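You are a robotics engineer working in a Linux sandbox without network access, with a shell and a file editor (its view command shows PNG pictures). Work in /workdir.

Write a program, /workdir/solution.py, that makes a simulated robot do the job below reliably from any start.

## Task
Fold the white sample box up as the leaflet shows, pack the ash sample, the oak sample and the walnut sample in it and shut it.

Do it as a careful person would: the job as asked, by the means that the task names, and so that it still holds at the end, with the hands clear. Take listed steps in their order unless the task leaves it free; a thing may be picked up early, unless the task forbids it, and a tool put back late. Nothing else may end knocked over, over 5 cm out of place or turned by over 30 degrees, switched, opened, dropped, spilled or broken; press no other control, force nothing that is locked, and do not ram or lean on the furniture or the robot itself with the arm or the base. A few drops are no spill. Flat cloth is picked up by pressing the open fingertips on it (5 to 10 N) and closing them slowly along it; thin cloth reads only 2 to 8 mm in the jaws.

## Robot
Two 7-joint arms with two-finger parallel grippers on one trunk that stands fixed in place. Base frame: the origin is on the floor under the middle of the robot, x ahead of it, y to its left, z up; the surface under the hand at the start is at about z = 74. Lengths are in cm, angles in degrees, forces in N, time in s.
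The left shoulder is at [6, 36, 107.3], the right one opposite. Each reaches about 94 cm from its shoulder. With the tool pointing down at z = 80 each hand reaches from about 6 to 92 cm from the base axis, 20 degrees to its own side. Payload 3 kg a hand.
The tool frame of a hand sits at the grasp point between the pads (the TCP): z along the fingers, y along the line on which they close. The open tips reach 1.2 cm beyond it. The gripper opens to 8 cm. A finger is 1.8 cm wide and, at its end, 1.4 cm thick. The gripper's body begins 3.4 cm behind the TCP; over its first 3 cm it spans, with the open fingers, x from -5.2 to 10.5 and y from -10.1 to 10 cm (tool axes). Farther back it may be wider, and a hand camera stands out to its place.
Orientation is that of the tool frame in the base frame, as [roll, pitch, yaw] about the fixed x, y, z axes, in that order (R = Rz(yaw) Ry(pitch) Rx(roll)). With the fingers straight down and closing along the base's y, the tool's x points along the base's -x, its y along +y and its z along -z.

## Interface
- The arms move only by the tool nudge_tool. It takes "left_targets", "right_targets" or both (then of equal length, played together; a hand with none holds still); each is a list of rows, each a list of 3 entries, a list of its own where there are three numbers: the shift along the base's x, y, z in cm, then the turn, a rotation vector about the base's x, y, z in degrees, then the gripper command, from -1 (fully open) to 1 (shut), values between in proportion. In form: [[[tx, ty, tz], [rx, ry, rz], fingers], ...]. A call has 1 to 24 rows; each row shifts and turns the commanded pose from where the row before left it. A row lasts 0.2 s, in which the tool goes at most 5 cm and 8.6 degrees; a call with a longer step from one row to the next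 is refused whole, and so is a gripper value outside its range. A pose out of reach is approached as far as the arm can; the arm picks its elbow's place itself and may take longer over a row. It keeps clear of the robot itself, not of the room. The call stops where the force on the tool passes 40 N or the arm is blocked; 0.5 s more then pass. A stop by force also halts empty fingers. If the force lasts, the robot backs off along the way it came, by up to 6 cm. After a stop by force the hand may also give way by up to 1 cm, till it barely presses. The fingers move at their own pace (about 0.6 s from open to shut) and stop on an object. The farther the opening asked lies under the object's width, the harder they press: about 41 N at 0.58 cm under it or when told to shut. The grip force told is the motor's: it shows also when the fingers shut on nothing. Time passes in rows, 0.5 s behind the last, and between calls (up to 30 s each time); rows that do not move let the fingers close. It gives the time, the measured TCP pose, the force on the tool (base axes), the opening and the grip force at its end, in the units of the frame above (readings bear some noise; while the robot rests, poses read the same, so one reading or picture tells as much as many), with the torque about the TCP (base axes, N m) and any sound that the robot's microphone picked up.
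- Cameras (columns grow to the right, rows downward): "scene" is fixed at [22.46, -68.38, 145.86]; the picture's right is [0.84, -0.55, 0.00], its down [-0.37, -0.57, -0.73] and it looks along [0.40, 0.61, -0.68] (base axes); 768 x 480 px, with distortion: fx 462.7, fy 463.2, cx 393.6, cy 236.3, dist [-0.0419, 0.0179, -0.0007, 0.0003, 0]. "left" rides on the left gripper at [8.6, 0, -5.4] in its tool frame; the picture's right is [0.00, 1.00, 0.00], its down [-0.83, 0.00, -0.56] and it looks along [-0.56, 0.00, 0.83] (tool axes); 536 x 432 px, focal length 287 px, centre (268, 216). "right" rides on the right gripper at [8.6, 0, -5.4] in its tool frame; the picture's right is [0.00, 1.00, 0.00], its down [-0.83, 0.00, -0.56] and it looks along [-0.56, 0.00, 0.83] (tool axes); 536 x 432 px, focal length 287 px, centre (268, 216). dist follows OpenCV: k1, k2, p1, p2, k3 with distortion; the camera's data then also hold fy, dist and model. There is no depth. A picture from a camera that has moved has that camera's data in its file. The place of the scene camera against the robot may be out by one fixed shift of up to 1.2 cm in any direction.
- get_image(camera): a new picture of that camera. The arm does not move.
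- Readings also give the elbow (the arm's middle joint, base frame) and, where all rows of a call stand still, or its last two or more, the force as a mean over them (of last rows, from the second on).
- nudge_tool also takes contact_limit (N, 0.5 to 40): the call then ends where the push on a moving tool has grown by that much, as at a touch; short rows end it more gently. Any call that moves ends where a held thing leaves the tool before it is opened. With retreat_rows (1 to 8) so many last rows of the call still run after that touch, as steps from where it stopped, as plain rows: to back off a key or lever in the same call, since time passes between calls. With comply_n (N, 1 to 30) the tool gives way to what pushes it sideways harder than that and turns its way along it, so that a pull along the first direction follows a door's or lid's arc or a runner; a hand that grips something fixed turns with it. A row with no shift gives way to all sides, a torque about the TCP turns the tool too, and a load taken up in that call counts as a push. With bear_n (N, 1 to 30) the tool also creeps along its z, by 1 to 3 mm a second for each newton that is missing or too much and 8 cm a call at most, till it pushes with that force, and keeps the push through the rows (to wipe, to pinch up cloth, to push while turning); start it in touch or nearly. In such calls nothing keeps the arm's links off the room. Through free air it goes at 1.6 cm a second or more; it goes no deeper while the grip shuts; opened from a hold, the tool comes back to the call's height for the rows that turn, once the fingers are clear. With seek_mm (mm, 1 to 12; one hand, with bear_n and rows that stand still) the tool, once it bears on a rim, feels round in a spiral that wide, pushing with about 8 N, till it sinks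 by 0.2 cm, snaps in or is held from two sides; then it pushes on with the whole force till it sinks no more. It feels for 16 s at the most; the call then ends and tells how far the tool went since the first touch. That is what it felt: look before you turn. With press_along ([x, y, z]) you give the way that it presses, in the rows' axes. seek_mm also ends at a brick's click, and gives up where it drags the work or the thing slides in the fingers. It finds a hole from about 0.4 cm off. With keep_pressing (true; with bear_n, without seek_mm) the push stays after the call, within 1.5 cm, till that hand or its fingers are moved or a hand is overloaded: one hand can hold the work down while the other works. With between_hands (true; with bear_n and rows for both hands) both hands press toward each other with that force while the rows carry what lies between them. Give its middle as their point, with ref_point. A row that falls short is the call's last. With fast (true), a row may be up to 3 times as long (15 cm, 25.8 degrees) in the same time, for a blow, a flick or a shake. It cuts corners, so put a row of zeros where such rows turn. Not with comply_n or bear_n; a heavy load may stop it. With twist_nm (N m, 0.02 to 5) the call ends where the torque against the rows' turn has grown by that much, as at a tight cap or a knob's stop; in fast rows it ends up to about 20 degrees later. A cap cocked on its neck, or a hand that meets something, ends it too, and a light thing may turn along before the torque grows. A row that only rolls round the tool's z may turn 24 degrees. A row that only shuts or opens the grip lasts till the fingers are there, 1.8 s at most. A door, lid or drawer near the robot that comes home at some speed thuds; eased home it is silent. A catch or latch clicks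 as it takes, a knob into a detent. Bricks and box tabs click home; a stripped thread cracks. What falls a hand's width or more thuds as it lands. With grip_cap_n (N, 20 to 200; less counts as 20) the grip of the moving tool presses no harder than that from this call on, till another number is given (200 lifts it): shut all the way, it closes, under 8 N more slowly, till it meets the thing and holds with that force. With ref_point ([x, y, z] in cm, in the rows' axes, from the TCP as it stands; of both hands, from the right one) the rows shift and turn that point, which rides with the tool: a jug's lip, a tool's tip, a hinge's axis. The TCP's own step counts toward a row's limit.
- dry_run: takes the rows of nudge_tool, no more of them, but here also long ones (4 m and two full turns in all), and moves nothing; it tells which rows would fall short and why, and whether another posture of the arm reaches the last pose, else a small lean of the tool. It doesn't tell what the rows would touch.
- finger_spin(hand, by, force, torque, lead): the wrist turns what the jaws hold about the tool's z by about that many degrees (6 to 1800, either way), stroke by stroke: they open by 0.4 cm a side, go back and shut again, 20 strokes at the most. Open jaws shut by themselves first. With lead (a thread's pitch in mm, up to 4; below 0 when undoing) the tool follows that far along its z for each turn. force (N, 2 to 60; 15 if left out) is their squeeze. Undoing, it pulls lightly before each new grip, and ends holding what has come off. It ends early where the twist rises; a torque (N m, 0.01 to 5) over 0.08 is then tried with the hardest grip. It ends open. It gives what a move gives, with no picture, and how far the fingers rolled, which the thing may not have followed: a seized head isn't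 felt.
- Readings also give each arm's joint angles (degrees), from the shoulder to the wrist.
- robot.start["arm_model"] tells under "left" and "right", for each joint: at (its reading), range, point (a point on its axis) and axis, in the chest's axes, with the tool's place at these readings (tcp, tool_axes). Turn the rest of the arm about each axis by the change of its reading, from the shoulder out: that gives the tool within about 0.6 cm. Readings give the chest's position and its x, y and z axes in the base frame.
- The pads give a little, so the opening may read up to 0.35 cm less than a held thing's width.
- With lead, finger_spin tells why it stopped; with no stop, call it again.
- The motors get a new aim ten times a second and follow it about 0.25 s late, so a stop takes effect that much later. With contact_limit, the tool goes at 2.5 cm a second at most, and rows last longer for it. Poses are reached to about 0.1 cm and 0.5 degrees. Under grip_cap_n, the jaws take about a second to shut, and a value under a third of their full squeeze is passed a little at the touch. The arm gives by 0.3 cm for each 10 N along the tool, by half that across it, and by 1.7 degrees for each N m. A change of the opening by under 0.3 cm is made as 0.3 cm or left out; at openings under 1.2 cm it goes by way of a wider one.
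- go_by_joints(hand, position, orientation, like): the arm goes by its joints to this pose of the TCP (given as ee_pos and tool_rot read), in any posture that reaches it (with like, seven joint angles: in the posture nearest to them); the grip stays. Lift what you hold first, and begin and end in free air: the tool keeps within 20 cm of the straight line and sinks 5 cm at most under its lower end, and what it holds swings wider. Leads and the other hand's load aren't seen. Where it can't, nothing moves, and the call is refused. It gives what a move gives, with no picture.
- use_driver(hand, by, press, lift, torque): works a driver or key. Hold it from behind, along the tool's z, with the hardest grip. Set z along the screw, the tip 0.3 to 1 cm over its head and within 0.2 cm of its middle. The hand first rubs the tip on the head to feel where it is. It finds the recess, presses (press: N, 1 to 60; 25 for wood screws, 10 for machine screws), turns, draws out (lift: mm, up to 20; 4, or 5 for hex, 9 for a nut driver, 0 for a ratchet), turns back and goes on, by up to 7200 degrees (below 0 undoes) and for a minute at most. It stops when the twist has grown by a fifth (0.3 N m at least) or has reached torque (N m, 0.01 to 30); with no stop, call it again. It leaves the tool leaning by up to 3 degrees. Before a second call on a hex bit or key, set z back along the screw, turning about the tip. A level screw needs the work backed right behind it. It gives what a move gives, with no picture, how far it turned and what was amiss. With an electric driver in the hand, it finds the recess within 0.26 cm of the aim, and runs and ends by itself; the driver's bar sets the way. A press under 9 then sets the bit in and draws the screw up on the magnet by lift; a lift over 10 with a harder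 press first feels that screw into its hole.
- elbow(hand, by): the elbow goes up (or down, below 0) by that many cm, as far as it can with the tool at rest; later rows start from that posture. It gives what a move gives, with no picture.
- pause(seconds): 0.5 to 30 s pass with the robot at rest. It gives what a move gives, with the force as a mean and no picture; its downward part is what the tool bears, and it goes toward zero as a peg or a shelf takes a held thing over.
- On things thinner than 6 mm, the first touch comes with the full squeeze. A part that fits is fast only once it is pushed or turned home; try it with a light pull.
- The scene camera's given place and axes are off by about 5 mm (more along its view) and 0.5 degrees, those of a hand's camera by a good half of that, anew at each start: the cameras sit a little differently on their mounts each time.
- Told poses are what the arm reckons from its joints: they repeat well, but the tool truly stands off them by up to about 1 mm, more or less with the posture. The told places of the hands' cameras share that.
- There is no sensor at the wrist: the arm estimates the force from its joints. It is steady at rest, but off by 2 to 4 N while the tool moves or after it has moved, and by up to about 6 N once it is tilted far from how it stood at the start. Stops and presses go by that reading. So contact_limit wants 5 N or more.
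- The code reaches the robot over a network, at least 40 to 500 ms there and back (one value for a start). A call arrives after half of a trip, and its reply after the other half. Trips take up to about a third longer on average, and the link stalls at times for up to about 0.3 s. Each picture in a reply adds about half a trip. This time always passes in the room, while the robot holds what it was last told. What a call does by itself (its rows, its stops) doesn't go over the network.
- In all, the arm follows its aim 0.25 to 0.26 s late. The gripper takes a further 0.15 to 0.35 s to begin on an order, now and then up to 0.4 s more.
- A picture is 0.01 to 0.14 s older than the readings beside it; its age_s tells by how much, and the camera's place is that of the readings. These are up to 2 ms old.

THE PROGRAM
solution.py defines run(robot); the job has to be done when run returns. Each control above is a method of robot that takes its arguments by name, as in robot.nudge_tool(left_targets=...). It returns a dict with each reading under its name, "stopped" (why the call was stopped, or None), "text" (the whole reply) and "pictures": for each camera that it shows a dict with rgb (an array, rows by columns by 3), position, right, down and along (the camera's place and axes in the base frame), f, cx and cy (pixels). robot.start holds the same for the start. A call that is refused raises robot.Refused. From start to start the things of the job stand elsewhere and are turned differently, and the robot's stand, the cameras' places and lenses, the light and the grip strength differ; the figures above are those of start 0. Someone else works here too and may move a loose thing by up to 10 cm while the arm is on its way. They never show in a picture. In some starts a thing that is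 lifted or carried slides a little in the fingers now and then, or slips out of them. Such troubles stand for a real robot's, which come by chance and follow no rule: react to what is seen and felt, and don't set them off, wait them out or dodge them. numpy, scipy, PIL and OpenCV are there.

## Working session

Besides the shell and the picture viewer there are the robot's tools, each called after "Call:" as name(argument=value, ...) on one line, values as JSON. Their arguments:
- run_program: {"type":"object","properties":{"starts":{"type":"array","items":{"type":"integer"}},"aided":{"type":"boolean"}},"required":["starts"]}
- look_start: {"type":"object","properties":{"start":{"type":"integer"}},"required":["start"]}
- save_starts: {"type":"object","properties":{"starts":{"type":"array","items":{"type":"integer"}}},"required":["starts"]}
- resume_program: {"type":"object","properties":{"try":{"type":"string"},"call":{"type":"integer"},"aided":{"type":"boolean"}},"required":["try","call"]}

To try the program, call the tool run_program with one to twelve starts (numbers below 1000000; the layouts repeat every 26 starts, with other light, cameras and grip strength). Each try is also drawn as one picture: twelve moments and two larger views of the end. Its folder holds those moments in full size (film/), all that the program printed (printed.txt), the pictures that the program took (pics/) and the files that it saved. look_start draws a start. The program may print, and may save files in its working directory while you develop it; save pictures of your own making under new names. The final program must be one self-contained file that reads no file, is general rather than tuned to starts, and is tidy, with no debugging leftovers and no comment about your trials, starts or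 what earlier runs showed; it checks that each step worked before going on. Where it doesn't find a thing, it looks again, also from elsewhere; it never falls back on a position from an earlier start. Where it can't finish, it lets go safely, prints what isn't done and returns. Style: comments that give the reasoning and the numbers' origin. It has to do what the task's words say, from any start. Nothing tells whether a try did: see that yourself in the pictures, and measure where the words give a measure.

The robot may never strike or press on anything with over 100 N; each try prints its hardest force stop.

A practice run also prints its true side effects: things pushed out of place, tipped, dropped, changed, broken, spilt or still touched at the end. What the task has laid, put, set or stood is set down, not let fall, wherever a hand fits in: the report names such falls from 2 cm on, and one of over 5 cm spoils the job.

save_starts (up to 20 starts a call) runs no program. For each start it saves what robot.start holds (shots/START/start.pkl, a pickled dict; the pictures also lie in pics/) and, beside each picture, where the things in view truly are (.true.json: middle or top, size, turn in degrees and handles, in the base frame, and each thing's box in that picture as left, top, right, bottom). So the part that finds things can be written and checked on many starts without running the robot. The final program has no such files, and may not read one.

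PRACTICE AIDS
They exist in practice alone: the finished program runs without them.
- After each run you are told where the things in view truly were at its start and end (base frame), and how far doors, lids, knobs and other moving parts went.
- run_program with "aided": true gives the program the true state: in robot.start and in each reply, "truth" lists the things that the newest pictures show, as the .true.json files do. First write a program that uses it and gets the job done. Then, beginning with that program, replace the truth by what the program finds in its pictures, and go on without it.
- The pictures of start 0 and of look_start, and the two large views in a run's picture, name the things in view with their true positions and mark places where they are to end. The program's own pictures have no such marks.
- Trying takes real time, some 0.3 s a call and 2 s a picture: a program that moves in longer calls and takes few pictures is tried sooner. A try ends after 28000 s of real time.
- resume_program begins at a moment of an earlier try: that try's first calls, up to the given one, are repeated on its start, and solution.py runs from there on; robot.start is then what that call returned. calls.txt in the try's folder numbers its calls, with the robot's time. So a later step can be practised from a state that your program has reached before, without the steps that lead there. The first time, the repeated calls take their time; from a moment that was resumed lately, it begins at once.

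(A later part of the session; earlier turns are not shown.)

```bash
cd /workdir && ls . src dev runs | head -120 && wc -l src/* dev/*.py
```

```text
.:
__pycache__
dev
pics
runs
shots
solution.py
src
start0
v

dev:
aid.py
base0.py
base1.py
both.py
cal.py
calls.py
dims.py
ed.py
fitik.py
fits.py
geo.py
kin.py
logw.py
mk.sh
mock.py
mock2.py
mont.py
motion.py
rect.py
showlog.py
steps.py
sw2.py
swiv.py
t1.py
top.py
top2.py
top3.py
tr.sh
vt.py
wrap.py
x1.py
x2.py

runs:
003_start4
004_start6
005_start6
006_start6
007_start6
008_start6
009_start6
010_start10
011_start10
012_start10
013_start10
014_start10
015_start10
016_start10
017_start10
018_start10
019_start10
020_start10
021_start10
022_start10
023_start10
024_start10
025_start10
026_start10
027_start10
028_start10
029_start10
030_start10
031_start10
032_start10
033_start10
034_start10
035_start10
036_start10
037_start10
038_start10
039_start10
040_start0
040_start1
040_start18
040_start8
041_start0
041_start1
042_start0
043_start1
043_start18
044_start1
044_start18
045_start18

src:
a_base.py
b_model.py
c_vision.py
d_motion.py
e_job.py
mk.py
    60 src/a_base.py
   183 src/b_model.py
   232 src/c_vision.py
   171 src/d_motion.py
   713 src/e_job.py
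    12 src/mk.py
    48 dev/aid.py
    38 dev/base0.py
    95 dev/base1.py
     8 dev/both.py
    27 dev/cal.py
     9 dev/calls.py
    51 dev/dims.py
    12 dev/ed.py
    37 dev/fitik.py
    21 dev/fits.py
    18 dev/geo.py
    50 dev/kin.py
    17 dev/logw.py
    78 dev/mock.py
   142 dev/mock2.py
    22 dev/mont.py
   116 dev/motion.py
    27 dev/rect.py
    17 dev/showlog.py
   278 dev/steps.py
    21 dev/sw2.py
    18 dev/swiv.py
     4 dev/t1.py
    19 dev/top.py
    22 dev/top2.py
    24 dev/top3.py
    20 dev/vt.py
   144 dev/wrap.py
    24 dev/x1.py
    23 dev/x2.py
  2801 total
```

```bash
cd /workdir && cat src/a_base.py src/b_model.py
```

```text
"""Fold the white sample box as its leaflet shows, pack the three wood samples and shut it.

Lengths are in cm, angles in degrees and forces in N. The box frame has its origin on the table under the
middle of the box's floor. Y points to the front wall, X to the side that lies farther from the robot.
"""
import itertools
import math

import cv2
import numpy as np
from scipy import ndimage, optimize, spatial
from scipy.spatial.transform import Rotation

X, Y, Z = np.eye(3)
TABLE = 74.0  # height of the table top, from the task


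class Stuck(Exception):
    """A step that could not be done."""


class Blocked(Exception):
    """A hand met something on its way; worth a new look and another try."""


def vec(*parts):
    return np.array(parts, float)


def norm(v):
    return np.linalg.norm(v, axis=-1)


def sind(angle):
    return np.sin(np.radians(angle))


def cosd(angle):
    return np.cos(np.radians(angle))


def wrap(angle, period=360):
    return (angle + period / 2) % period - period / 2


def turning(axis, angles):
    """Rotation matrices about a unit axis, for one angle or an array of them."""
    cross = np.cross(np.eye(3), axis)
    angles = np.asarray(angles, float)[..., None, None]
    return np.eye(3) + sind(angles) * cross + (1 - cosd(angles)) * (cross @ cross)


def arc(out, length, angle):
    """Where the end of a strip is, from its crease, when it has been raised from the direction `out`."""
    return length * (out * cosd(angle) + Z * sind(angle))


def span(half, step):
    """Values from -half to half."""
    return step * np.arange(-round(half / step), round(half / step) + 1)


# ---------------------------------------------------------------------------------------------------------
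# The things: the box as a tree of hinged panels, and a sample as a block
# ---------------------------------------------------------------------------------------------------------

CARD = 0.3  # thickness of the card; the creases turn about its middle


def both_sides(name, parent, outline):
    """A panel of the far side and its mirror image on the near side."""
    return {f'{side} {name}': (parent.format(side), [(sign * x, y) for x, y in outline])
            for side, sign in (('far', 1), ('near', -1))}


# Each panel's parent and its outline on the flat blank, measured in pictures. An outline begins with the
# two ends of the panel's crease.
PANELS = {
    **both_sides('side', 'floor', [(9.15, -8.32), (9.15, 8.32), (14.15, 8.32), (14.15, -8.32)]),
    **both_sides('back ear', '{} side', [(9.55, -8.32), (13.97, -8.32), (13.97, -12), (12.93, -14.07), (9.55, -14.07)]),
    **both_sides('front ear', '{} side', [(9.55, 8.32), (13.97, 8.32), (13.97, 12.3), (12.93, 14.35), (9.55, 14.35)]),
    'front wall': ('floor', [(-9.25, 8.66), (9.25, 8.66), (9.25, 13.56), (-9.25, 13.56)]),
    'wall top': ('front wall', [(-8.95, 13.56), (8.95, 13.56), (8.95, 14.24), (-8.95, 14.24)]),
    'inner wall': ('wall top', [(-8.98, 14.24), (8.98, 14.24), (8.68, 18.95), (-8.68, 18.95)]),
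    'back wall': ('floor', [(-9.15, -8.66), (9.15, -8.66), (9.15, -13.56), (-9.15, -13.56)]),
    'lid': ('back wall', [(-8.69, -13.56), (8.69, -13.56), (8.69, -29.86), (-8.69, -29.86)]),
    **both_sides('wing', 'lid', [(8.69, -29.4), (8.69, -14.05), (10.5, -14.88), (11.9, -16.68), (12.9, -18.75),
                                 (12.9, -27.73)]),
    'flap': ('lid', [(-8.3, -29.86), (8.3, -29.86), (7.15, -34.08), (-7.15, -34.08)]),
}
FLOOR = [(9.15, 8.66), (9.15, -8.66), (-9.15, -8.66), (-9.15, 8.66)]


class Edge:
    """A straight edge of a flat, convex face, with marks along it to be compared with pictures."""

    def __init__(self, a, b, inside):
        self.middle, self.length = (a + b) / 2, norm(b - a)
        self.along = (b - a) / self.length
        inward = inside - a - self.along * ((inside - a) @ self.along)
        self.inward = inward / norm(inward)
        n = round(self.length)
        points = a + np.outer(np.arange(n) + 0.5, b - a) / max(n, 1)
        points = points[(points[:, 1] < 18.9) | (np.abs(np.abs(points[:, 0]) - 5.1) > 2)]  # not across the two tabs
        # A mark is a point on the edge and two helpers, just along the edge and just inside the face.
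        self.marks = points[:, None] + 0.1 * np.array([0 * a, self.along, self.inward])


def edges(outline, z):
    corners = np.c_[outline, np.full(len(outline), z)]
    return [Edge(a, b, corners.mean(0)) for a, b in zip(corners, np.roll(corners, -1, 0))]


def carried(frame, marks):
    rotation, shift = frame
    return np.einsum('nij,mkj->nmki', rotation, marks, optimize=True) + shift[:, None, None]


class Thing:
    """A thing on the table. Its state is x, y, turn and then the angles of its creases, if it has any."""

    NAMES = ['x', 'y', 'turn']

    def __init__(self, *state):
        self.state = np.zeros(len(self.NAMES))
        self.state[:len(state)] = state

    def __getitem__(self, name):
        return self.state[self.NAMES.index(name)]

    def __setitem__(self, name, value):
        self.state[self.NAMES.index(name)] = value

    @property
    def centre(self):
        return vec(self['x'], self['y'], TABLE)

    @property
    def axes(self):
        return turning(Z, self['turn'])

    def point(self, local):
        return self.centre + np.asarray(local, float) @ self.axes.T

    def local(self, point):
        return (point - self.centre) @ self.axes

    def copy(self):
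        return type(self)(*self.state)

    def varied(self, shifts):
        """All the states that the given shifts of single values combine to."""
        grid = np.stack(np.meshgrid(*shifts.values()), -1).reshape(-1, len(shifts))
        states = np.tile(self.state, (len(grid), 1))
        states[:, [self.NAMES.index(name) for name in shifts]] += grid
        return states

    @staticmethod
    def frame(states):
        return turning(Z, states[:, 2]), np.c_[states[:, :2], np.full(len(states), TABLE)]


class Box(Thing):
    NAMES = Thing.NAMES + list(PANELS)
    EDGES = {'floor': edges(FLOOR, CARD / 2), **{name: edges(PANELS[name][1], CARD / 2) for name in PANELS}}

    def expect(self, angles):
        for name, angle in angles.items():
            self[name] = angle

    def frames(self, states):
        """For each panel, the rotations and shifts that carry it from the flat blank to its place."""
        frames = {'floor': self.frame(states)}
        for i, (name, (parent, _)) in enumerate(PANELS.items()):
            crease = self.EDGES[name][0]
            fold = turning(np.cross(crease.inward, Z), states[:, 3 + i])
            rotation, shift = frames[parent]
            frames[name] = rotation @ fold, shift + np.einsum('nij,nj->ni', rotation, crease.middle - fold @ crease.middle)
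        return frames

    def shown_edges(self, panel):
        """A cut edge always shows; a crease only once it is well folded."""
        family = [name for name in PANELS if panel in (name, PANELS[name][0])]
        flat = [self.EDGES[name][0] for name in family if abs(self[name]) < 30]
        return [edge for edge in self.EDGES[panel] if all(norm(edge.middle - c.middle) > 0.6 for c in flat)]

    def marks(self, states, eye, panels=None):
        """Marks round the faces that the panels turn to the eye."""
        frames, marks = self.frames(states), [np.zeros((len(states), 0, 3, 3))]
        for panel in panels or self.EDGES:
            shown = [edge.marks for edge in self.shown_edges(panel)]
            if shown:
                points = carried(frames[panel], np.concatenate(shown))
                normal = frames[panel][0][:, None, None, :, 2]
                side = np.sign(np.sum((eye - points[:, :1, :1]) * normal, -1, keepdims=True))
                marks.append(points + side * normal * CARD / 2)
        return np.concatenate(marks, 1)

    def hides(self, points, eye):
        """Which of the points lie behind a panel."""
        hidden = np.zeros(len(points), bool)
        for panel, (rotation, shift) in self.frames(self.state[None]).items():
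            start, ends = (eye - shift[0]) @ rotation[0], (points - shift[0]) @ rotation[0]
            share = (start[2] - CARD / 2) / (start[2] - ends[:, 2] + 1e-9)
            hits = start + share[:, None] * (ends - start)
            inside = np.all([(hits - edge.middle) @ edge.inward > -0.1 for edge in self.EDGES[panel]], 0)
            hidden |= inside & (share > 0) & (share < 1) & (np.abs(ends[:, 2] - CARD / 2) > 0.6 * CARD)
        return hidden

    @staticmethod
    def contrast(step):
        """How much whiter a face is than what lies beside it: the table and the card's cut edges are brown.

        From wood to card, the logarithm of blue over red rises by about 0.5. Half of that counts in full.
        """
        return step @ vec(-1, 0.35, 1) / 0.25


class Sample(Thing):
    SIZE = vec(11, 4, 1.7)
    EDGES = edges([(5.5, 2), (-5.5, 2), (-5.5, -2), (5.5, -2)], SIZE[2])

    def marks(self, states, eye, panels=None):
        """Marks round the top, and again round the whole outline, which runs along the foot of the sides in sight."""
        top = carried(self.frame(states), np.concatenate([edge.marks for edge in self.EDGES]))
        facing = np.sum((eye - top[:, :, :1]) * (top[:, :, :1] - top[:, :, 2:]), -1, keepdims=True) > 0
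        return np.concatenate([top, top - facing * Z * self.SIZE[2]], 1)

    def gap(self, points):
        """How far points are from the sample, seen from above."""
        return norm(np.maximum(np.abs(self.local(points)) - self.SIZE / 2, 0)[..., :2])

    @property
    def rim(self):
        return self.point([edge.middle + edge.along * edge.length * k for edge in self.EDGES for k in span(0.5, 0.1)])

    def hides(self, points, eye):
        return np.zeros(len(points), bool)

    @staticmethod
    def contrast(step):
        """Any change of colour counts: a sample may be lighter or darker than what it lies on."""
        return norm(step) / 0.3
```

```bash
cd /workdir && cat src/c_vision.py
```

```text
# ---------------------------------------------------------------------------------------------------------
# Vision: the models' outlines are laid over the hand cameras' pictures
# ---------------------------------------------------------------------------------------------------------

class View:
    """A picture of a hand camera. `mount` corrects the camera's told place: a shift and a turn in its axes."""

    CLEAR_ROWS = 288  # the hand's own fingers show below this row

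    def __init__(self, picture, mount):
        self.picture, self.mount = picture, mount
        rgb = cv2.GaussianBlur(np.asarray(picture['rgb'], np.float32), (0, 0), 0.7)
        self.colours = np.log(rgb + 8)  # differences of logarithms don't depend on light or colour cast
        self.told_axes = np.array([picture[axis] for axis in ('right', 'down', 'along')], float).T

    @property
    def eye(self):
        return self.picture['position'] + self.told_axes @ self.mount[:3]

    def project(self, points):
        """The points' pixels, and how many pixels a cm takes there."""
        axes = self.told_axes @ Rotation.from_rotvec(self.mount[3:], degrees=True).as_matrix()
        seen = (points - self.eye) @ axes
        scale = self.picture['f'] / np.maximum(seen[..., 2], 0.1)
        return seen[..., :2] * scale[..., None] + (self.picture['cx'], self.picture['cy']), scale

    def covers(self, pixels):
        return np.all((pixels > 3) & (pixels < (self.colours.shape[1] - 4, self.CLEAR_ROWS)), -1)

    def colour(self, pixels):
        """Colours at a two-dimensional array of pixels."""
        return cv2.remap(self.colours, pixels.astype(np.float32), None, cv2.INTER_LINEAR, borderMode=cv2.BORDER_REPLICATE)

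    def crossings(self, marks):
        """The marks' pixels, the direction across their edges into the face, and the scale."""
        pixels, scale = self.project(marks)
        along, inward = pixels[..., 1, :] - pixels[..., 0, :], pixels[..., 2, :] - pixels[..., 0, :]
        across = along[..., ::-1] * (1, -1) / (norm(along)[..., None] + 1e-9)
        return pixels[..., 0, :], across * np.sign(np.sum(across * inward, -1, keepdims=True)), scale[..., 0]

    def evidence(self, thing, marks, reach):
        """For each mark, from 1 where the thing's edge runs within `reach` cm of it to 0 where none does."""
        pixels, across, scale = self.crossings(marks)
        across = across * np.maximum(reach * scale, 1.5)[..., None]
        inner, outer = pixels + across, pixels - across
        contrast = thing.contrast(self.colour(inner) - self.colour(outer))
        return np.clip(contrast, -0.5, 1) * (self.covers(inner) & self.covers(outer))

    def in_sight(self, thing, panels=None):
        """The thing's marks as it stands, and which of them this picture should show."""
        marks = thing.marks(thing.state[None], self.eye, panels)[0]
        return marks, self.covers(self.project(marks[:, 0])[0]) & ~thing.hides(marks[:, 0], self.eye)

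    def matches(self, thing, reach):
        """The marks that have an edge within `reach` pixels, where that edge is, and the way across it."""
        marks, shown = self.in_sight(thing)
        pixels, across, scale = self.crossings(marks)
        offsets = span(reach + 1.5, 0.25)
        colours = self.colour(pixels[:, None] + offsets[:, None] * across[:, None])
        steps = thing.contrast(colours[:, 12:] - colours[:, :-12])  # over three pixels
        offsets = offsets[6:-6]
        best = np.argmax(steps * (1 - 0.5 * (offsets / reach) ** 2), 1)
        near = np.abs(offsets - offsets[best, None]) <= 2
        peak = np.max(steps * near, 1, keepdims=True)
        weights = near * np.maximum(steps - 0.7 * peak, 1e-9)
        found = pixels + across * (weights @ offsets / weights.sum(1))[:, None]
        good = np.flatnonzero(shown & (peak[:, 0] > 0.35))
        return good, found[good], across[good]


def scores(views, thing, states, reach, panels=None, every=1):
    """How well each of the states agrees with the views."""
    return np.concatenate([
        sum(view.evidence(thing, thing.marks(part, view.eye, panels)[:, ::every], reach).sum(1) for view in views)
        for part in np.array_split(states, len(states) // 1000 + 1)])


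def search(views, thing, shifts, reach, panels=None, every=1):
    """Sets the thing to the best of the states that the shifts lead to."""
    states = thing.varied(shifts)
    thing.state = states[np.argmax(scores(views, thing, states, reach, panels, every))]


def close_in(views, thing, start, panels=None):
    """Searches for the thing's place in ever finer steps; the first step is `start` cm."""
    lever = 20 if isinstance(thing, Box) else 5  # from the middle to the outermost edges
    for step in start / 2.0 ** np.arange(round(math.log2(start / 0.15)) + 1):
        shifts = {'x': span(2 * step, step), 'y': span(2 * step, step), 'turn': span(3, 1) * math.degrees(step / lever)}
        search(views, thing, shifts, step, panels)


def adjust(views, matches, thing, names, mounts=()):
    """Fits the named values of the state, and the cameras' mounts if given, to the edges that were matched.

    Values that the pictures say little about stay where they are, within about 0.5 cm or 3 degrees, and
    the mounts within the 0.3 cm and 0.3 degrees that the task gives for them.
    """
    slots = [thing.NAMES.index(name) for name in names]
    start = np.concatenate([thing.state[slots], *mounts])
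    slack = np.r_[[0.5 if name in ('x', 'y') else 3 for name in names], np.full(6 * len(mounts), 0.3)]

    def apply(values):
        for i, mount in enumerate(mounts):
            mount[:] = values[len(slots) + 6 * i:][:6]
        state = thing.state.copy()
        state[slots] = values[:len(slots)]
        return state

    def misfit(values):
        state, parts = apply(values), [(values - start) / slack]
        for view, (good, found, across) in zip(views, matches):
            pixels = view.project(thing.marks(state[None], view.eye)[0, good, 0])[0]
            parts.append(np.sum((pixels - found) * across, 1) / 0.7)  # edges are found to about 0.7 pixels
        return np.concatenate(parts)

    loss = 'soft_l1' if mounts else 'cauchy'  # the mounts may have several pixels to go
    thing.state = apply(optimize.least_squares(misfit, start, loss=loss, x_scale=slack, max_nfev=15).x)


def refine(views, thing, names):
    for reach in (4, 3):
        adjust(views, [view.matches(thing, reach) for view in views], thing, names)


def agreement(views, thing, panels=None):
    """The share of the edges in sight that the pictures bear out; 0 if less than 8 cm of them is in sight."""
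    found = []
    for view in views:
        marks, shown = view.in_sight(thing, panels)
        if shown.any():
            found.extend(view.evidence(thing, marks[None, shown], 0.2)[0] > 0.4)
    return np.mean(found) if len(found) >= 8 else 0.0


def find_blank(views):
    """Searches the table within the arms' reach for the flat blank, lying any way round."""
    box = Box(64, -10, 0)
    search(views, box, {'x': span(22, 2), 'y': span(28, 2), 'turn': span(180, 6)}, 2.0, every=5)
    close_in(views, box, 1.2)
    refine(views, box, Thing.NAMES)
    return box


def calibrate(views, box, mounts):
    """Fits the cameras' mounts to views of the flat blank, taken with the hands turned two ways.

    Such views say little about the turn, so that is taken as the mean of what they show one by one.
    """
    copies = [box.copy() for _ in views]
    for view, copy in zip(views, copies):
        close_in([view], copy, 0.6)
        refine([view], copy, Thing.NAMES)
    box.state = np.mean([copy.state for copy in copies], 0)
    adjust(views, [view.matches(copy, 4) for view, copy in zip(views, copies)], box, ['x', 'y'], mounts)


def samples_in(view, middle, half):
    """The samples that a view shows whole within `half` cm, in x and y, of `middle`."""
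    states = Sample(*middle[:2]).varied({'x': span(half[0], 0.8), 'y': span(half[1], 0.8), 'turn': np.arange(0, 180, 10)})
    states = states[view.covers(view.project(Thing.frame(states)[1])[0])]
    if not len(states):
        return []
    rating, found = scores([view], Sample(), states, 0.6, every=3), []
    for _ in range(15):
        sample = Sample(*states[np.argmax(rating)])
        rating[norm(states[:, :2] - sample.state[:2]) < 2] = -np.inf
        close_in([view], sample, 0.6)
        refine([view], sample, Thing.NAMES)
        face = sample.point([(x, y, Sample.SIZE[2]) for x in span(4.5, 0.5) for y in span(1, 0.5)])
        colours = view.colour(view.project(face)[0][None])[0]
        # The white label covers about a quarter of the top; even on the pale ash it is bluer by 0.12.
        wood, label = np.percentile(colours[:, 2] - colours[:, 0], (25, 88))
        sample.fit = agreement([view], sample)
        sample.darkness = np.ptp(np.percentile(colours[:, 2], (25, 88)))  # of the wood against its label
        if sample.fit > 0.77 and label - wood > 0.08 and view.covers(view.project(sample.rim)[0]).all():
            found.append(sample)
    return distinct(found)


def distinct(samples):
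    """Of finds that overlap, only the one that fits best."""
    kept = []
    for sample in sorted(samples, key=lambda sample: -sample.fit):
        spine = sample.point(np.outer(span(4, 1), X))
        if all(other.gap(spine).min() > 0.5 for other in kept):
            kept.append(sample)
    return kept


def table_grid(xs, ys):
    return np.stack(np.meshgrid(xs, ys, [TABLE], indexing='ij'), -1)[:, :, 0]


def off_blank(view, box, grid, margin):
    """Which points of a grid on the table the view shows, at least `margin` cells clear of the blank."""
    covered = box.hides(grid.reshape(-1, 3) - 0.1 * Z, view.eye).reshape(grid.shape[:2])
    return view.covers(view.project(grid)[0]) & ~ndimage.maximum_filter(covered, 2 * margin + 1)


def find_table_edge(views, box):
    """The x of the table's front edge, which runs along y: the last long line that the views agree on.

    Lines on the floor lie far lower, so views from different x don't agree on them.
    """
    xs, lines = np.arange(30, box['x'], 0.2), []
    grid = table_grid(xs, np.arange(-55, 33, 0.4))
    for view in views:
        colours, shown = view.colour(view.project(grid)[0]), off_blank(view, box, grid, 4)
        steps = [(b - a)[both] for a, b, both in zip(colours, colours[2:], shown[:-2] & shown[2:])]
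        # The grain of the top gives steps of up to 0.07, its edge 0.2 and more.
        steps = np.array([norm(np.median(step, 0)) if len(step) > 40 else 0 for step in steps])
        lines.append(xs[1:-1][(steps > 0.11) & (steps == ndimage.maximum_filter(steps, 5))])
    agreed = [(a + b) / 2 for a, b in itertools.product(*lines) if abs(a - b) < 1.2]
    return max(agreed, default=None)


def find_obstacles(views, box, edge):
    """Points of the table behind the blank that the leaflet or other grey things cover in all views of them."""
    grid = table_grid(np.arange(edge + 25, 104, 0.4), np.arange(-65, 45, 0.4))
    grey, bare = np.zeros((2, *grid.shape[:2]), bool)
    for view in views:
        colours, shown = view.colour(view.project(grid)[0]), off_blank(view, box, grid, 2)
        blue = colours[..., 2] - colours[..., 0]
        if shown.any():
            wooden = blue < np.percentile(blue[shown], 15) + 0.3
            grey, bare = grey | shown & ~wooden, bare | shown & wooden
    # Patches under 5 cm across are samples or their labels.
    patches, _ = ndimage.label(grey & ~bare)
    large = np.unique(patches[ndimage.minimum_filter(patches > 0, 12)])
    return grid[np.isin(patches, large)][:, :2]
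```

```bash
cd /workdir && cat src/d_motion.py
```

```text
# ---------------------------------------------------------------------------------------------------------
# Motion
# ---------------------------------------------------------------------------------------------------------

TIP = 1.2  # the fingertips reach this far beyond the TCP
FINGER_HALF_WIDTH = 0.9
FINGER_THICKNESS = 1.4
OPEN = 8.0
NARROW = 1.3  # for touching things: fingers that press on each other jolt when they meet the table


class Pose:
    """A tool pose: its place, its turn about the upright, and how far the hand's body leans toward x and y.

    At yaw 0 the fingers close along y and the camera is on the robot's side of the hand.
    """

    def __init__(self, p, yaw=0.0, lean=(0, 0)):
        self.p, self.yaw, self.lean = np.array(p, float), float(yaw), np.array(lean, float)[:2]

    @property
    def axes(self):
        tilt = Rotation.from_rotvec([-self.lean[1], self.lean[0], 0], degrees=True).as_matrix()
        return tilt @ turning(Z, self.yaw) @ np.diag([-1.0, 1.0, -1.0])

    def __add__(self, shift):
        return Pose(self.p + shift, self.yaw, self.lean)

    def at_height(self, z):
        return Pose((self.p[0], self.p[1], z), self.yaw, self.lean)

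    def by(self, part):
        """The pose that puts this part of the hand, given in the tool's frame, where the TCP was."""
        return self + -(self.axes @ part)

    def toward(self, other, share):
        return Pose(self.p + share * (other.p - self.p), self.yaw + share * (other.yaw - self.yaw),
                    self.lean + share * (other.lean - self.lean))


class Hand:
    """One arm. `pose` follows the commanded pose, since the robot takes rows as steps from that."""

    def __init__(self, robot, name):
        self.robot, self.name, self.reply = robot, name, robot.start
        self.side = 1 if name == 'left' else -1
        self.shoulder = vec(6, 36 * self.side, 107.3)
        self.outward = -90 * self.side  # the yaw that turns the camera away from the other hand
        self.mount = np.zeros(6)
        self.opening = self.width
        self.pose = Pose((0, 0, 0))
        self.take_stock()

    def read(self, what):
        return np.array(self.reply[f'{self.name}_{what}'], float)

    @property
    def width(self):
        return float(self.read('gripper_width'))

    def take_stock(self):
        """Takes the measured pose for the commanded one."""
        axes = Rotation.from_euler('xyz', self.read('tool_rot'), degrees=True).as_matrix()
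        up = -axes[:, 2]
        lean = up[:2] * math.degrees(math.atan2(norm(up[:2]), up[2])) / max(norm(up[:2]), 1e-9)
        twist = Pose(up, 0, lean).axes.T @ axes
        yaw = -math.degrees(math.atan2(twist[1, 0], twist[0, 0]))
        self.pose = Pose(self.read('ee_pos'), self.pose.yaw + wrap(yaw - self.pose.yaw), lean)

    def view(self):
        return View(self.robot.get_image(camera=self.name)['pictures'][self.name], self.mount)

    def reaches(self, pose):
        """By the arm's model the wrist lies 20.7 cm up the tool's axis and 8.8 cm off it, and between 21 and
        71.9 cm from the shoulder. The ends of that range are left out, as the elbow moves fast there."""
        up = -pose.axes[:, 2]
        way = self.shoulder - pose.p - 20.7 * up
        across = norm(way - up * (way @ up)) - 8.8
        return across > 27 and math.hypot(across, way @ up) < 70.8

    def reaching_for(self, point):
        """The poses in reach that set the fingertips down at the point, the most upright first.

        They lean toward the shoulder, with the camera on either side, and stand on the tips' nearer edge.
        """
        way = (point - self.shoulder) * (1, 1, 0)
        way, yaw = way / norm(way), math.degrees(math.atan2(way[1], way[0]))
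        for lean, (turn, sign) in itertools.product(range(0, 33, 4), ((0, 1), (2 * self.outward, -1))):
            pose = Pose(point - FINGER_HALF_WIDTH * way, yaw + turn, -lean * way).by((sign * FINGER_HALF_WIDTH, 0, TIP))
            if self.reaches(pose):
                yield pose

    def move(self, *way, step=4.0, opening=None, **options):
        """Goes through the poses in rows of at most `step` cm. Tells whether nothing stopped it."""
        self.opening = self.opening if opening is None else opening
        grip = float(np.clip(1 - 2 * self.opening / OPEN, -1, 1))
        stops = [self.pose]
        for goal in way or [self.pose]:
            start = stops[-1]
            turn = math.hypot(goal.yaw - start.yaw, norm(goal.lean - start.lean))
            n = max(1, math.ceil(max(norm(goal.p - start.p) / step, turn / 7.5) - 1e-9))
            stops += [start.toward(goal, (i + 1) / n) for i in range(n)]
        rows = [[(b.p - a.p).tolist(), Rotation.from_matrix(b.axes @ a.axes.T).as_rotvec(degrees=True).tolist(), grip]
                for a, b in zip(stops, stops[1:])]
        for i in range(0, len(rows), 24):
            self.reply = self.robot.nudge_tool(**{self.name + '_targets': rows[i:i + 24]}, **options)
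            free = not self.reply['stopped'] and 'short by' not in self.reply['text']
            self.pose = stops[min(i + 24, len(rows))]
            if not free:
                break
        if not free or 'bear_n' in options:
            self.take_stock()
        return free

    def press(self, newtons, along, *way, settle=0, **options):
        """Builds up a push during `settle` still rows and keeps it along the way."""
        return self.move(*[self.pose] * settle, *way, bear_n=newtons, press_along=along.tolist(), **options)

    def feel_down(self, pose, beyond):
        """Comes down to a pose and a little beyond. Tells whether it touched something.

        The force reading errs by up to 4 N in motion, so a touch is twice that.
        """
        return not self.move(pose + -beyond * Z, step=0.2, contact_limit=8)

    def wait(self, seconds):
        self.reply = self.robot.pause(seconds=seconds)

    @property
    def pinches(self):
        """Whether the fingers are shut on card."""
        return self.opening == 0 and 0.1 < self.width < 0.7

    def rise(self, height):
        """Lets go of any card, and goes straight up till the TCP is at least this high over the table."""
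        if self.pinches:
            self.move(opening=3.2)
        if self.pose.p[2] < TABLE + height - 0.2:
            self.move(self.pose.at_height(TABLE + height))
            self.take_stock()  # a hand that was pressing had been commanded deeper than it stood

    def swing(self, goal):
        """Goes by the joints into a posture with the elbow out, where the wrist is far from its singular pose.

        The elbow drifts during long straight moves, so each new approach starts from here.
        """
        angles = Rotation.from_matrix(goal.axes).as_euler('xyz', degrees=True)
        like = [-55, 55, 62, 135, -70, 42, 50 + self.side * goal.yaw]
        try:
            self.reply = self.robot.go_by_joints(hand=self.name, position=goal.p.tolist(),
                                                 orientation=angles.tolist(), like=like)
        except self.robot.Refused:
            return  # nothing has moved, and the straight way is left
        self.pose = goal
        self.take_stock()

    def go(self, goal, opening=None, over=11):
        """Rises to `over` cm above the table, crosses, and comes down gently. Tells whether it got there."""
        above = goal.at_height(max(TABLE + over, goal.p[2]))
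        self.rise(above.p[2] - TABLE)
        if norm(above.p - self.pose.p) > 6:
            self.swing(above + vec(0, 4 * self.side, 2))  # a little away from the other hand
        if not self.move(above, opening=opening, step=2.5):
            return False
        return above.p[2] - goal.p[2] < 0.05 or self.move(goal, step=1.0, contact_limit=12)

    def withdraw(self):
        """Waits high up on its own side."""
        self.go(Pose((48, 34 * self.side, TABLE + 28), self.outward / 2))
```

```bash
cd /workdir && sed -n 1,380p src/e_job.py
```

```text
# ---------------------------------------------------------------------------------------------------------
# The job
# ---------------------------------------------------------------------------------------------------------

class Rim:
    """The free edge of a panel, and the poses in which a finger meets it.

    A flat panel offers nothing to get under. But the pad, pushed hard against the cut edge, takes it along
    by friction as it rises, and a crease that has been bent once keeps a little of the bend.
    """

    def __init__(self, job, hand, crease, out, length, yaw, lean=(0, 0), opening=OPEN):
        self.job, self.hand, self.crease, self.out, self.length = job, hand, vec(*crease, 0), out, length
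        self.yaw, self.lean, self.opening = yaw, vec(*lean), opening
        facing = out @ Pose(out, yaw).axes
        if abs(facing[1]) > 0.5:
            # The outer finger's pad does the work. A slight outward tilt keeps the inner finger off the card.
            self.part, self.tilt = vec(0, facing[1] * opening / 2, TIP), 2.5
        else:
            self.part, self.tilt = vec(-facing[0] * FINGER_HALF_WIDTH, 0, TIP), 0.0
        # Only the lower corner of a leaning pad reaches down beside the flat card, so that corner has to lead.
        self.skew = -5 * np.sign(np.cross(Z, vec(*lean, 0)) @ out)

    def pose(self, offset, tilt):
        lean = turning(Z, self.skew)[:2, :2] @ (self.lean + tilt * self.out[:2])
        return self.job.at(self.crease + offset, self.yaw + self.skew, lean, self.part)

    def beside(self):
        return self.pose(self.out * (self.length + 0.6), self.tilt)

    def meeting(self, angle, off=0.0, tilt=0.0):
        """Up to 90 degrees the finger pushes on the edge, 0.9 cm above its tip; from there its tip is on the face."""
        if angle <= 90:
            offset = arc(self.out, self.length, angle) - 0.9 * Z + self.out * (CARD / 2 * sind(angle) + off)
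        else:
            offset = arc(self.out, self.length - 0.9, angle) + arc(self.out, CARD / 2 + off, angle - 90)
        return self.pose(offset + Z * CARD / 2, tilt)

    def touch_down(self, over):
        """Sets the finger on the table beside the edge."""
        if not self.hand.go(self.beside() + 0.9 * Z, self.opening, over):
            raise Blocked
        self.hand.feel_down(self.beside(), 0.5)
        self.hand.move(self.hand.pose + -0.05 * Z)  # the card is only 0.3 cm thick, so every tenth counts

    def prise(self, push, angles, radius=None):
        """Pushes on the edge and rises along its arc. Tells whether the edge still pushed back at the end."""
        hand, out, radius = self.hand, self.job.box.axes @ self.out, radius or self.length
        idle = hand.read('wrist_force') @ out
        hand.press(push, -out, settle=8)
        for start, end in zip((0, *angles), angles):
            # The push is kept up by creeping, which has to keep pace: under 1 cm a second while the edge is low.
            pace = (0.14 if end <= 30 else 0.25) * (radius / 4.5) ** 0.6
            steps = np.linspace(start, end, math.ceil(radius * math.radians(end - start) / pace) + 1)[1:]
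            crease = hand.pose + -arc(out, radius, start)
            hand.press(push, -out, *[crease + arc(out, radius, angle) for angle in steps])
            held = hand.read('wrist_force') @ out - idle > 0.4 * push
            if not held and push > 12:  # gentler pushes are lost in the force reading's error
                break
        return held

    def back_off(self):
        self.hand.move(self.beside().at_height(self.hand.pose.p[2]), step=1.5)

    def break_crease(self):
        """A crease resists most at about 15 degrees. A hard pass beyond that leaves the edge off the table."""
        for over in (11, 0):
            self.touch_down(over)
            held = self.prise(15, (15, 29))
            self.back_off()
            if held:
                return
        raise Blocked

    def lift(self):
        """Raises the flat panel to about 50 degrees and stays on it."""
        if self.job.box.point(self.crease + self.length * self.out)[0] < self.job.edge - 0.8:
            self.tilt = 10  # the pad can lean in under an edge that overhangs the table
            if not self.hand.go(self.beside() + -0.7 * Z, self.opening):
                raise Blocked
        else:
            self.break_crease()
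            self.touch_down(0)
        self.prise(10, (25, 48))

    def meet(self, angle):
        """Sets the finger behind a panel that already stands up."""
        self.tilt = 0.0
        if not self.hand.go(self.meeting(angle, 1.0), self.opening):
            raise Blocked

    def fold(self, start, goal, seconds, tilt=0.0):
        """Pushes the panel over, holds it there, and follows it back.

        A crease springs back to half of the fold, or to 0.6 of it after being held for 12 s.
        """
        way = [self.meeting(start + share * (goal - start), 0, self.tilt + share * (tilt - self.tilt))
               for share in np.linspace(0, 1, 12)]
        if self.hand.move(*way, step=0.7, contact_limit=20) and seconds:
            self.hand.wait(seconds)
        self.hand.move(*[self.meeting(angle, 0.7, tilt) for angle in np.linspace(goal, 0.5 * goal, 6)], step=1.5)


class Job:
    # The lowest corners of the hand's body and of its camera, in the tool's frame
    HAND = np.array([(x, y, -3.4) for x in (-3.2, 3.2) for y in span(10, 2.5)]
                    + [(-5.2, 0, -4.3), (10.5, -2, -3.6), (10.5, 2, -3.6)])

    def __init__(self, robot):
        self.left, self.right = Hand(robot, 'left'), Hand(robot, 'right')
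        self.box = self.edge = self.obstacles = self.work_x = self.work_y = None
        self.samples = []

    def at(self, point, yaw, lean=(0, 0), part=(0, 0, TIP)):
        """The pose that puts a part of the hand, by default the fingertips, at a point of the box's frame."""
        return Pose(self.box.point(point), yaw + self.box['turn'], self.box.axes[:2, :2] @ lean).by(part)

    def achieve(self, what, done, act, check, tries=4):
        """Acts and checks until it's done."""
        for _ in range(tries):
            if done():
                return
            try:
                act()
            except Blocked:
                pass  # something wasn't where it had been seen, which the check will show
            check()
        if not done():
            raise Stuck(what)

    # ----- Looking ---------------------------------------------------------------------------------------

    def survey(self):
        """Finds the blank, the table's edge and what stands behind the blank."""
        for shift in (0, -3, 4):
            near, far = [], []
            for hand, x in ((self.right, 45.5), (self.left, 41.5)):
                for views, place in ((far, (68, 21, 104)), (near, (x, 21, 108))):
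                    hand.go(Pose(vec(1, hand.side, 1) * place + vec(shift, 0, abs(shift))), OPEN)
                    views.append(hand.view())
            self.box = find_blank(near + far)
            self.edge = find_table_edge(near, self.box)
            if self.edge and max(agreement([view], self.box) for view in near + far) > 0.5:
                break
        else:
            raise Stuck('finding the blank and the edge of the table')
        self.obstacles = spatial.KDTree(np.r_[find_obstacles(far, self.box, self.edge), [[200, 0]]])
        # The near side and wing are best lifted where they overhang the table, by 3 and 2 cm. If that
        # would cramp the arms, they lie on it instead, with room for a finger beside them.
        self.work_x = self.edge + (10.8 if self.edge > 41 else 17.5)
        self.work_y = np.interp(self.work_x, (58, 65), (-4, 0))  # the left hand has to reach across to the lid

    def has_room(self, pose, opening, samples):
        """Whether the hand fits in there. The leaflet leans back by over 0.4 cm for each cm of height."""
        fingers = [(x, sign * (opening / 2 + y), TIP) for x in (-0.9, 0.9) for y in (0, 1.7) for sign in (-1, 1)]
        points = pose.p + np.r_[fingers, self.HAND] @ pose.axes.T
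        heights = points[:, 2] - TABLE
        return (heights[len(fingers):].min() > 1.0
                and self.obstacles.query((points - 0.4 * np.outer(heights, X))[:, :2])[0].min() > 1.0
                and all(np.all(sample.gap(points[heights < 2.5]) > 0.4) for sample in samples))

    def fit(self, views, panels=()):
        """Brings the model up to date: its place and the angles of the given panels. Tells whether it fits."""
        families = {name: [name] for name in panels}
        for name, (parent, _) in PANELS.items():
            for family in families.values():
                if parent in family:
                    family.append(name)
        still = [name for name in Box.EDGES if not any(name in family for family in families.values())]
        for moved in (False, True):
            box = self.box.copy()
            if moved:
                search(views, box, {'x': span(15, 1.5), 'y': span(15, 1.5), 'turn': span(40, 4)}, 1.5, still, every=3)
            close_in(views, box, 1.2 if moved else 0.6, still)
            for name in panels:
                search(views, box, {name: np.arange(0, 125, 1.0) - box[name]}, 0.12, families[name])
            refine(views, box, Thing.NAMES + list(panels))
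            if agreement(views, box) > 0.3:
                self.box = box
                return True
        return False

    def look(self, hand, y, *panels, height=19):
        """Looks at the box from two places 14 cm apart, with the camera 8.6 cm farther out than `y`."""
        for back, up in ((0, 0), (5, 6), (10, 12)):
            poses = [self.at((x, y + back * hand.side, height + up), hand.outward) for x in (7, -7)]
            first, second = sorted(poses, key=lambda pose: norm(pose.p - hand.pose.p))
            hand.go(first, OPEN)
            views = [hand.view()]
            hand.move(second)
            if self.fit(views + [hand.view()], panels):
                return
        raise Stuck('finding the box again')

    def overlook(self):
        """Finds the flat blank again, from high enough to see all of it."""
        for y in (0, -12):
            self.right.go(Pose(self.box.point((0, -7, 32)) + vec(-9, y, 0)), over=32)
            if self.fit([self.right.view()]):
                return
        raise Stuck('finding the blank again')

    def calibrate(self):
        """Finds how the cameras really sit, from views of the flat blank with the hands turned two ways."""
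        for _ in range(3):
            views = []
            for hand, across, along in ((self.right, -12, -25), (self.left, 0, 12)):
                for pose in (self.at((-9, across, 30), 0), self.at((0, along, 22), hand.outward)):
                    hand.go(pose, OPEN)
                    views.append(hand.view())
                hand.withdraw()
            calibrate(views, self.box, [self.left.mount, self.right.mount])
            if min(agreement([view], self.box) for view in views) > 0.55:
                return
            self.left.mount[:] = self.right.mount[:] = 0
            self.place_blank()  # the views disagree: the blank has been moved meanwhile
        raise Stuck('measuring the blank')

    def find_samples(self, packed=()):
        """Looks from more and more places until it has seen all the samples that aren't in the box."""
        found = []
        for x, y in ((self.edge + 7.5, 22), (70, 16), (self.edge + 4, 12), (62, 30), (78, 20), (58, 8)):
            self.left.go(Pose((x, y, TABLE + 29)), OPEN)
            seen = samples_in(self.left.view(), (self.edge + 29, 12), (30, 36))
            found = distinct(found + [sample for sample in seen if all(p.gap(sample.centre) > 1 for p in packed)])
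            if len(found) + len(packed) >= 3:
                self.samples = found[:3 - len(packed)]
                return
        raise Stuck('finding the samples')

    # ----- Making room -----------------------------------------------------------------------------------

    @staticmethod
    def grasp(sample):
        """Across the sample's middle, where it hangs level, with the fingertips 0.5 cm over what it lies on."""
        return Pose(sample.centre + (0.5 + TIP) * Z, wrap(sample['turn'] + 60, 180) - 60)

    def can_grasp(self, sample, others):
        grasp = self.grasp(sample)
        return self.left.reaches(grasp) and self.has_room(grasp, 5.6, others)

    def others(self, sample):
        return [other for other in self.samples if other is not sample]

    def is_parked(self, sample):
        """Clear of the blank's working place and of the finger that lifts its front wall."""
        return sample.rim[:, 1].min() > self.work_y + 23

    def parking_place(self, sample):
        """The free place nearest to the table's edge, just beside where the blank will lie."""
        others = self.others(sample)
        for x in np.arange(self.edge + 6, 82):
            for y, turn in ((29.5, 90), (27, 0)):
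                place = Sample(x + (0 if turn else 3.5), self.work_y + y, turn)
                if self.can_grasp(place, others) and all(other.gap(place.rim).min() > 4 for other in others):
                    return place
        return None

    def pick(self, sample, floor=0.0):
        """Takes a sample, after a last look from just above it. Tells whether it's in the hand."""
        hand = self.left
        hand.go(self.grasp(sample) + 12 * Z, 5.6)
        seen = [new for new in samples_in(hand.view(), sample.centre, (1.6, 1.6))
                if abs(wrap(new['turn'] - sample['turn'], 180)) < 10 and norm(new.centre - sample.centre) < 2.5]
        if not seen:
            return False
        grasp = self.grasp(seen[0]) + floor * Z
        grasp.yaw = hand.pose.yaw + wrap(grasp.yaw - hand.pose.yaw, 180)
        hand.move(grasp + 6 * Z)
        if hand.move(grasp, step=0.8, contact_limit=10):
            hand.move(opening=0, grip_cap_n=200)
            if self.holds_sample():
                return True
            hand.move(opening=5.6)
        hand.rise(11)
        return False

    def holds_sample(self):
        return abs(self.left.width - 3.9) < 0.4

    def carry(self, *way):
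        """Tells whether the sample is still in the hand at the end of the way."""
        return all(self.left.move(pose, step=1.5) and self.holds_sample() for pose in way)

    def set_down(self, pose):
        """Lowers the sample till it touches, and lets go only if it lies flat there."""
        hand = self.left
        free = hand.move(pose + 1.0 * Z, step=1.0, contact_limit=10)
        if free and hand.move(pose + -0.15 * Z, step=0.3, contact_limit=6) or hand.pose.p[2] < pose.p[2] + 0.6:
            hand.move(opening=4.5)
            return True
        return False

    def bring(self, sample, goal, over, floor=0.0):
        """Brings a sample to the goal, no higher than it must. If that is in the way, it goes back where it was."""
        hand = self.left
        if self.pick(sample, floor):
            start = hand.pose
            if not (self.carry(start + over * Z, goal + over * Z) and self.set_down(goal)) and self.holds_sample():
                self.carry(hand.pose.at_height(start.p[2] + over), start + over * Z)
                self.set_down(start) or hand.move(opening=4.5)
            hand.rise(11)

    def way_out(self, sample):
        """The shortest slide that brings a sample to where it can be taken, even if it lags by a third."""
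        others = self.others(sample)
        for length, angle in itertools.product(range(4, 19, 2), (165, 180, 150, 195, 135, 210, 120, 90, 240, 270)):
            way = length * vec(cosd(angle), sind(angle), 0)
            early, late, end = (Sample(*sample.state + share * way) for share in (1 / 3, 2 / 3, 1))
            on_table = end['x'] > self.edge + 6 and end['y'] < max(31, sample['y'])
            if (on_table and self.can_grasp(late, others) and self.can_grasp(end, others)
                    and all(other.gap(early.rim).min() > 0.3 for other in others)):
                return way
        return -6 * X  # it will shove another one along

    def drag(self, sample):
        """Slides a sample that can't be taken where it lies, with the fingertips pressed on its top."""
        hand, way = self.left, self.way_out(sample)
        spots = sample.point([(x, 0, Sample.SIZE[2]) for x in (0, 2, -2, 4, -4)])
        poses = [pose for spot in spots for pose in hand.reaching_for(spot)
                 if self.has_room(pose, NARROW, self.others(sample))]
        if not poses:
            raise Stuck('reaching a sample')
        if hand.go(poses[0] + 1.2 * Z, NARROW) and hand.feel_down(poses[0], 0.9):
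            hand.press(7, -Z, hand.pose + way, settle=3, step=0.8)
        hand.rise(11)

    def clear_table(self):
        """Sets the samples down beside the place where the box will be folded."""
        def in_the_way():
            loose = [sample for sample in self.samples if not self.is_parked(sample)]
            return sorted(loose, key=lambda sample: norm(sample.centre - self.left.shoulder))

        def move_one():
            loose = in_the_way()
            free = [sample for sample in loose + self.samples if self.can_grasp(sample, self.others(sample))]
            if not set(loose) & set(free):
                return self.drag(loose[0])
            for sample in free:
                place = self.parking_place(sample)
                if place and (sample in loose or place['x'] < sample['x'] - 3):  # closing up the row makes room
                    return self.bring(sample, self.grasp(place), over=2.8)

        self.right.withdraw()
        self.find_samples()
        self.achieve('making room', lambda: not in_the_way(), move_one, self.find_samples, tries=12)
        self.left.withdraw()

    def misplacement(self, box):
        """How far the blank's two ends are from their working place in x, and its floor in y."""
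        ends = box.point([(0, 12, 0), (0, -28, 0)])
        return vec(*(ends[:, 0] - self.work_x), box['y'] - self.work_y)

    def pushes(self, barred):
        """The ways in which a finger could push the blank: the spot, the hand, its poses and the blank's last place.

        A thin sheet that is pushed off its middle slides and turns; the lever is set against the sheet's
        mean square radius, 210 cm2 about a point 7 cm behind the floor's middle.
        """
        spots = [((x * sign, y), X * sign) for sign in (1, -1)
                 for x, y in ((8.8, 17.5), (14.1, 6), (14.1, -2), (14.0, -7), (13.9, -10), (12.9, -21), (12.9, -25.5))]
        spots += [((x, -34.1), -Y) for x in (-4, 0, 4)] + [((-12, 14.5), Y), ((0, 19.1), Y), ((12, 14.5), Y)]
        for name, out in (spot for spot in spots if spot[0] not in barred):
            spot, box = vec(*name, 0), self.box.copy()
            hand = self.left if box.point(spot)[1] > 0 else self.right
            reach = (box.point(spot) - hand.shoulder) * (1, 1, 0)
            reach /= norm(reach)

            def finger(off):
                """The middle of the two fingertips, whose narrow side is turned toward the shoulder."""
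                facing = box.axes @ out
                half = FINGER_HALF_WIDTH * abs(facing @ reach) + (NARROW / 2 + FINGER_THICKNESS) * norm(np.cross(facing, reach))
                return box.point(spot + out * (half + off))

            start = finger(1.3)
            first = next((pose for pose in hand.reaching_for(start) if self.has_room(pose, NARROW, self.samples)), None)
            # A leaning finger's far edge is off the table, so it can only draw the blank toward the robot.
            if first is None or first.lean.any() and box.axes @ out @ reach < 0.5:
```

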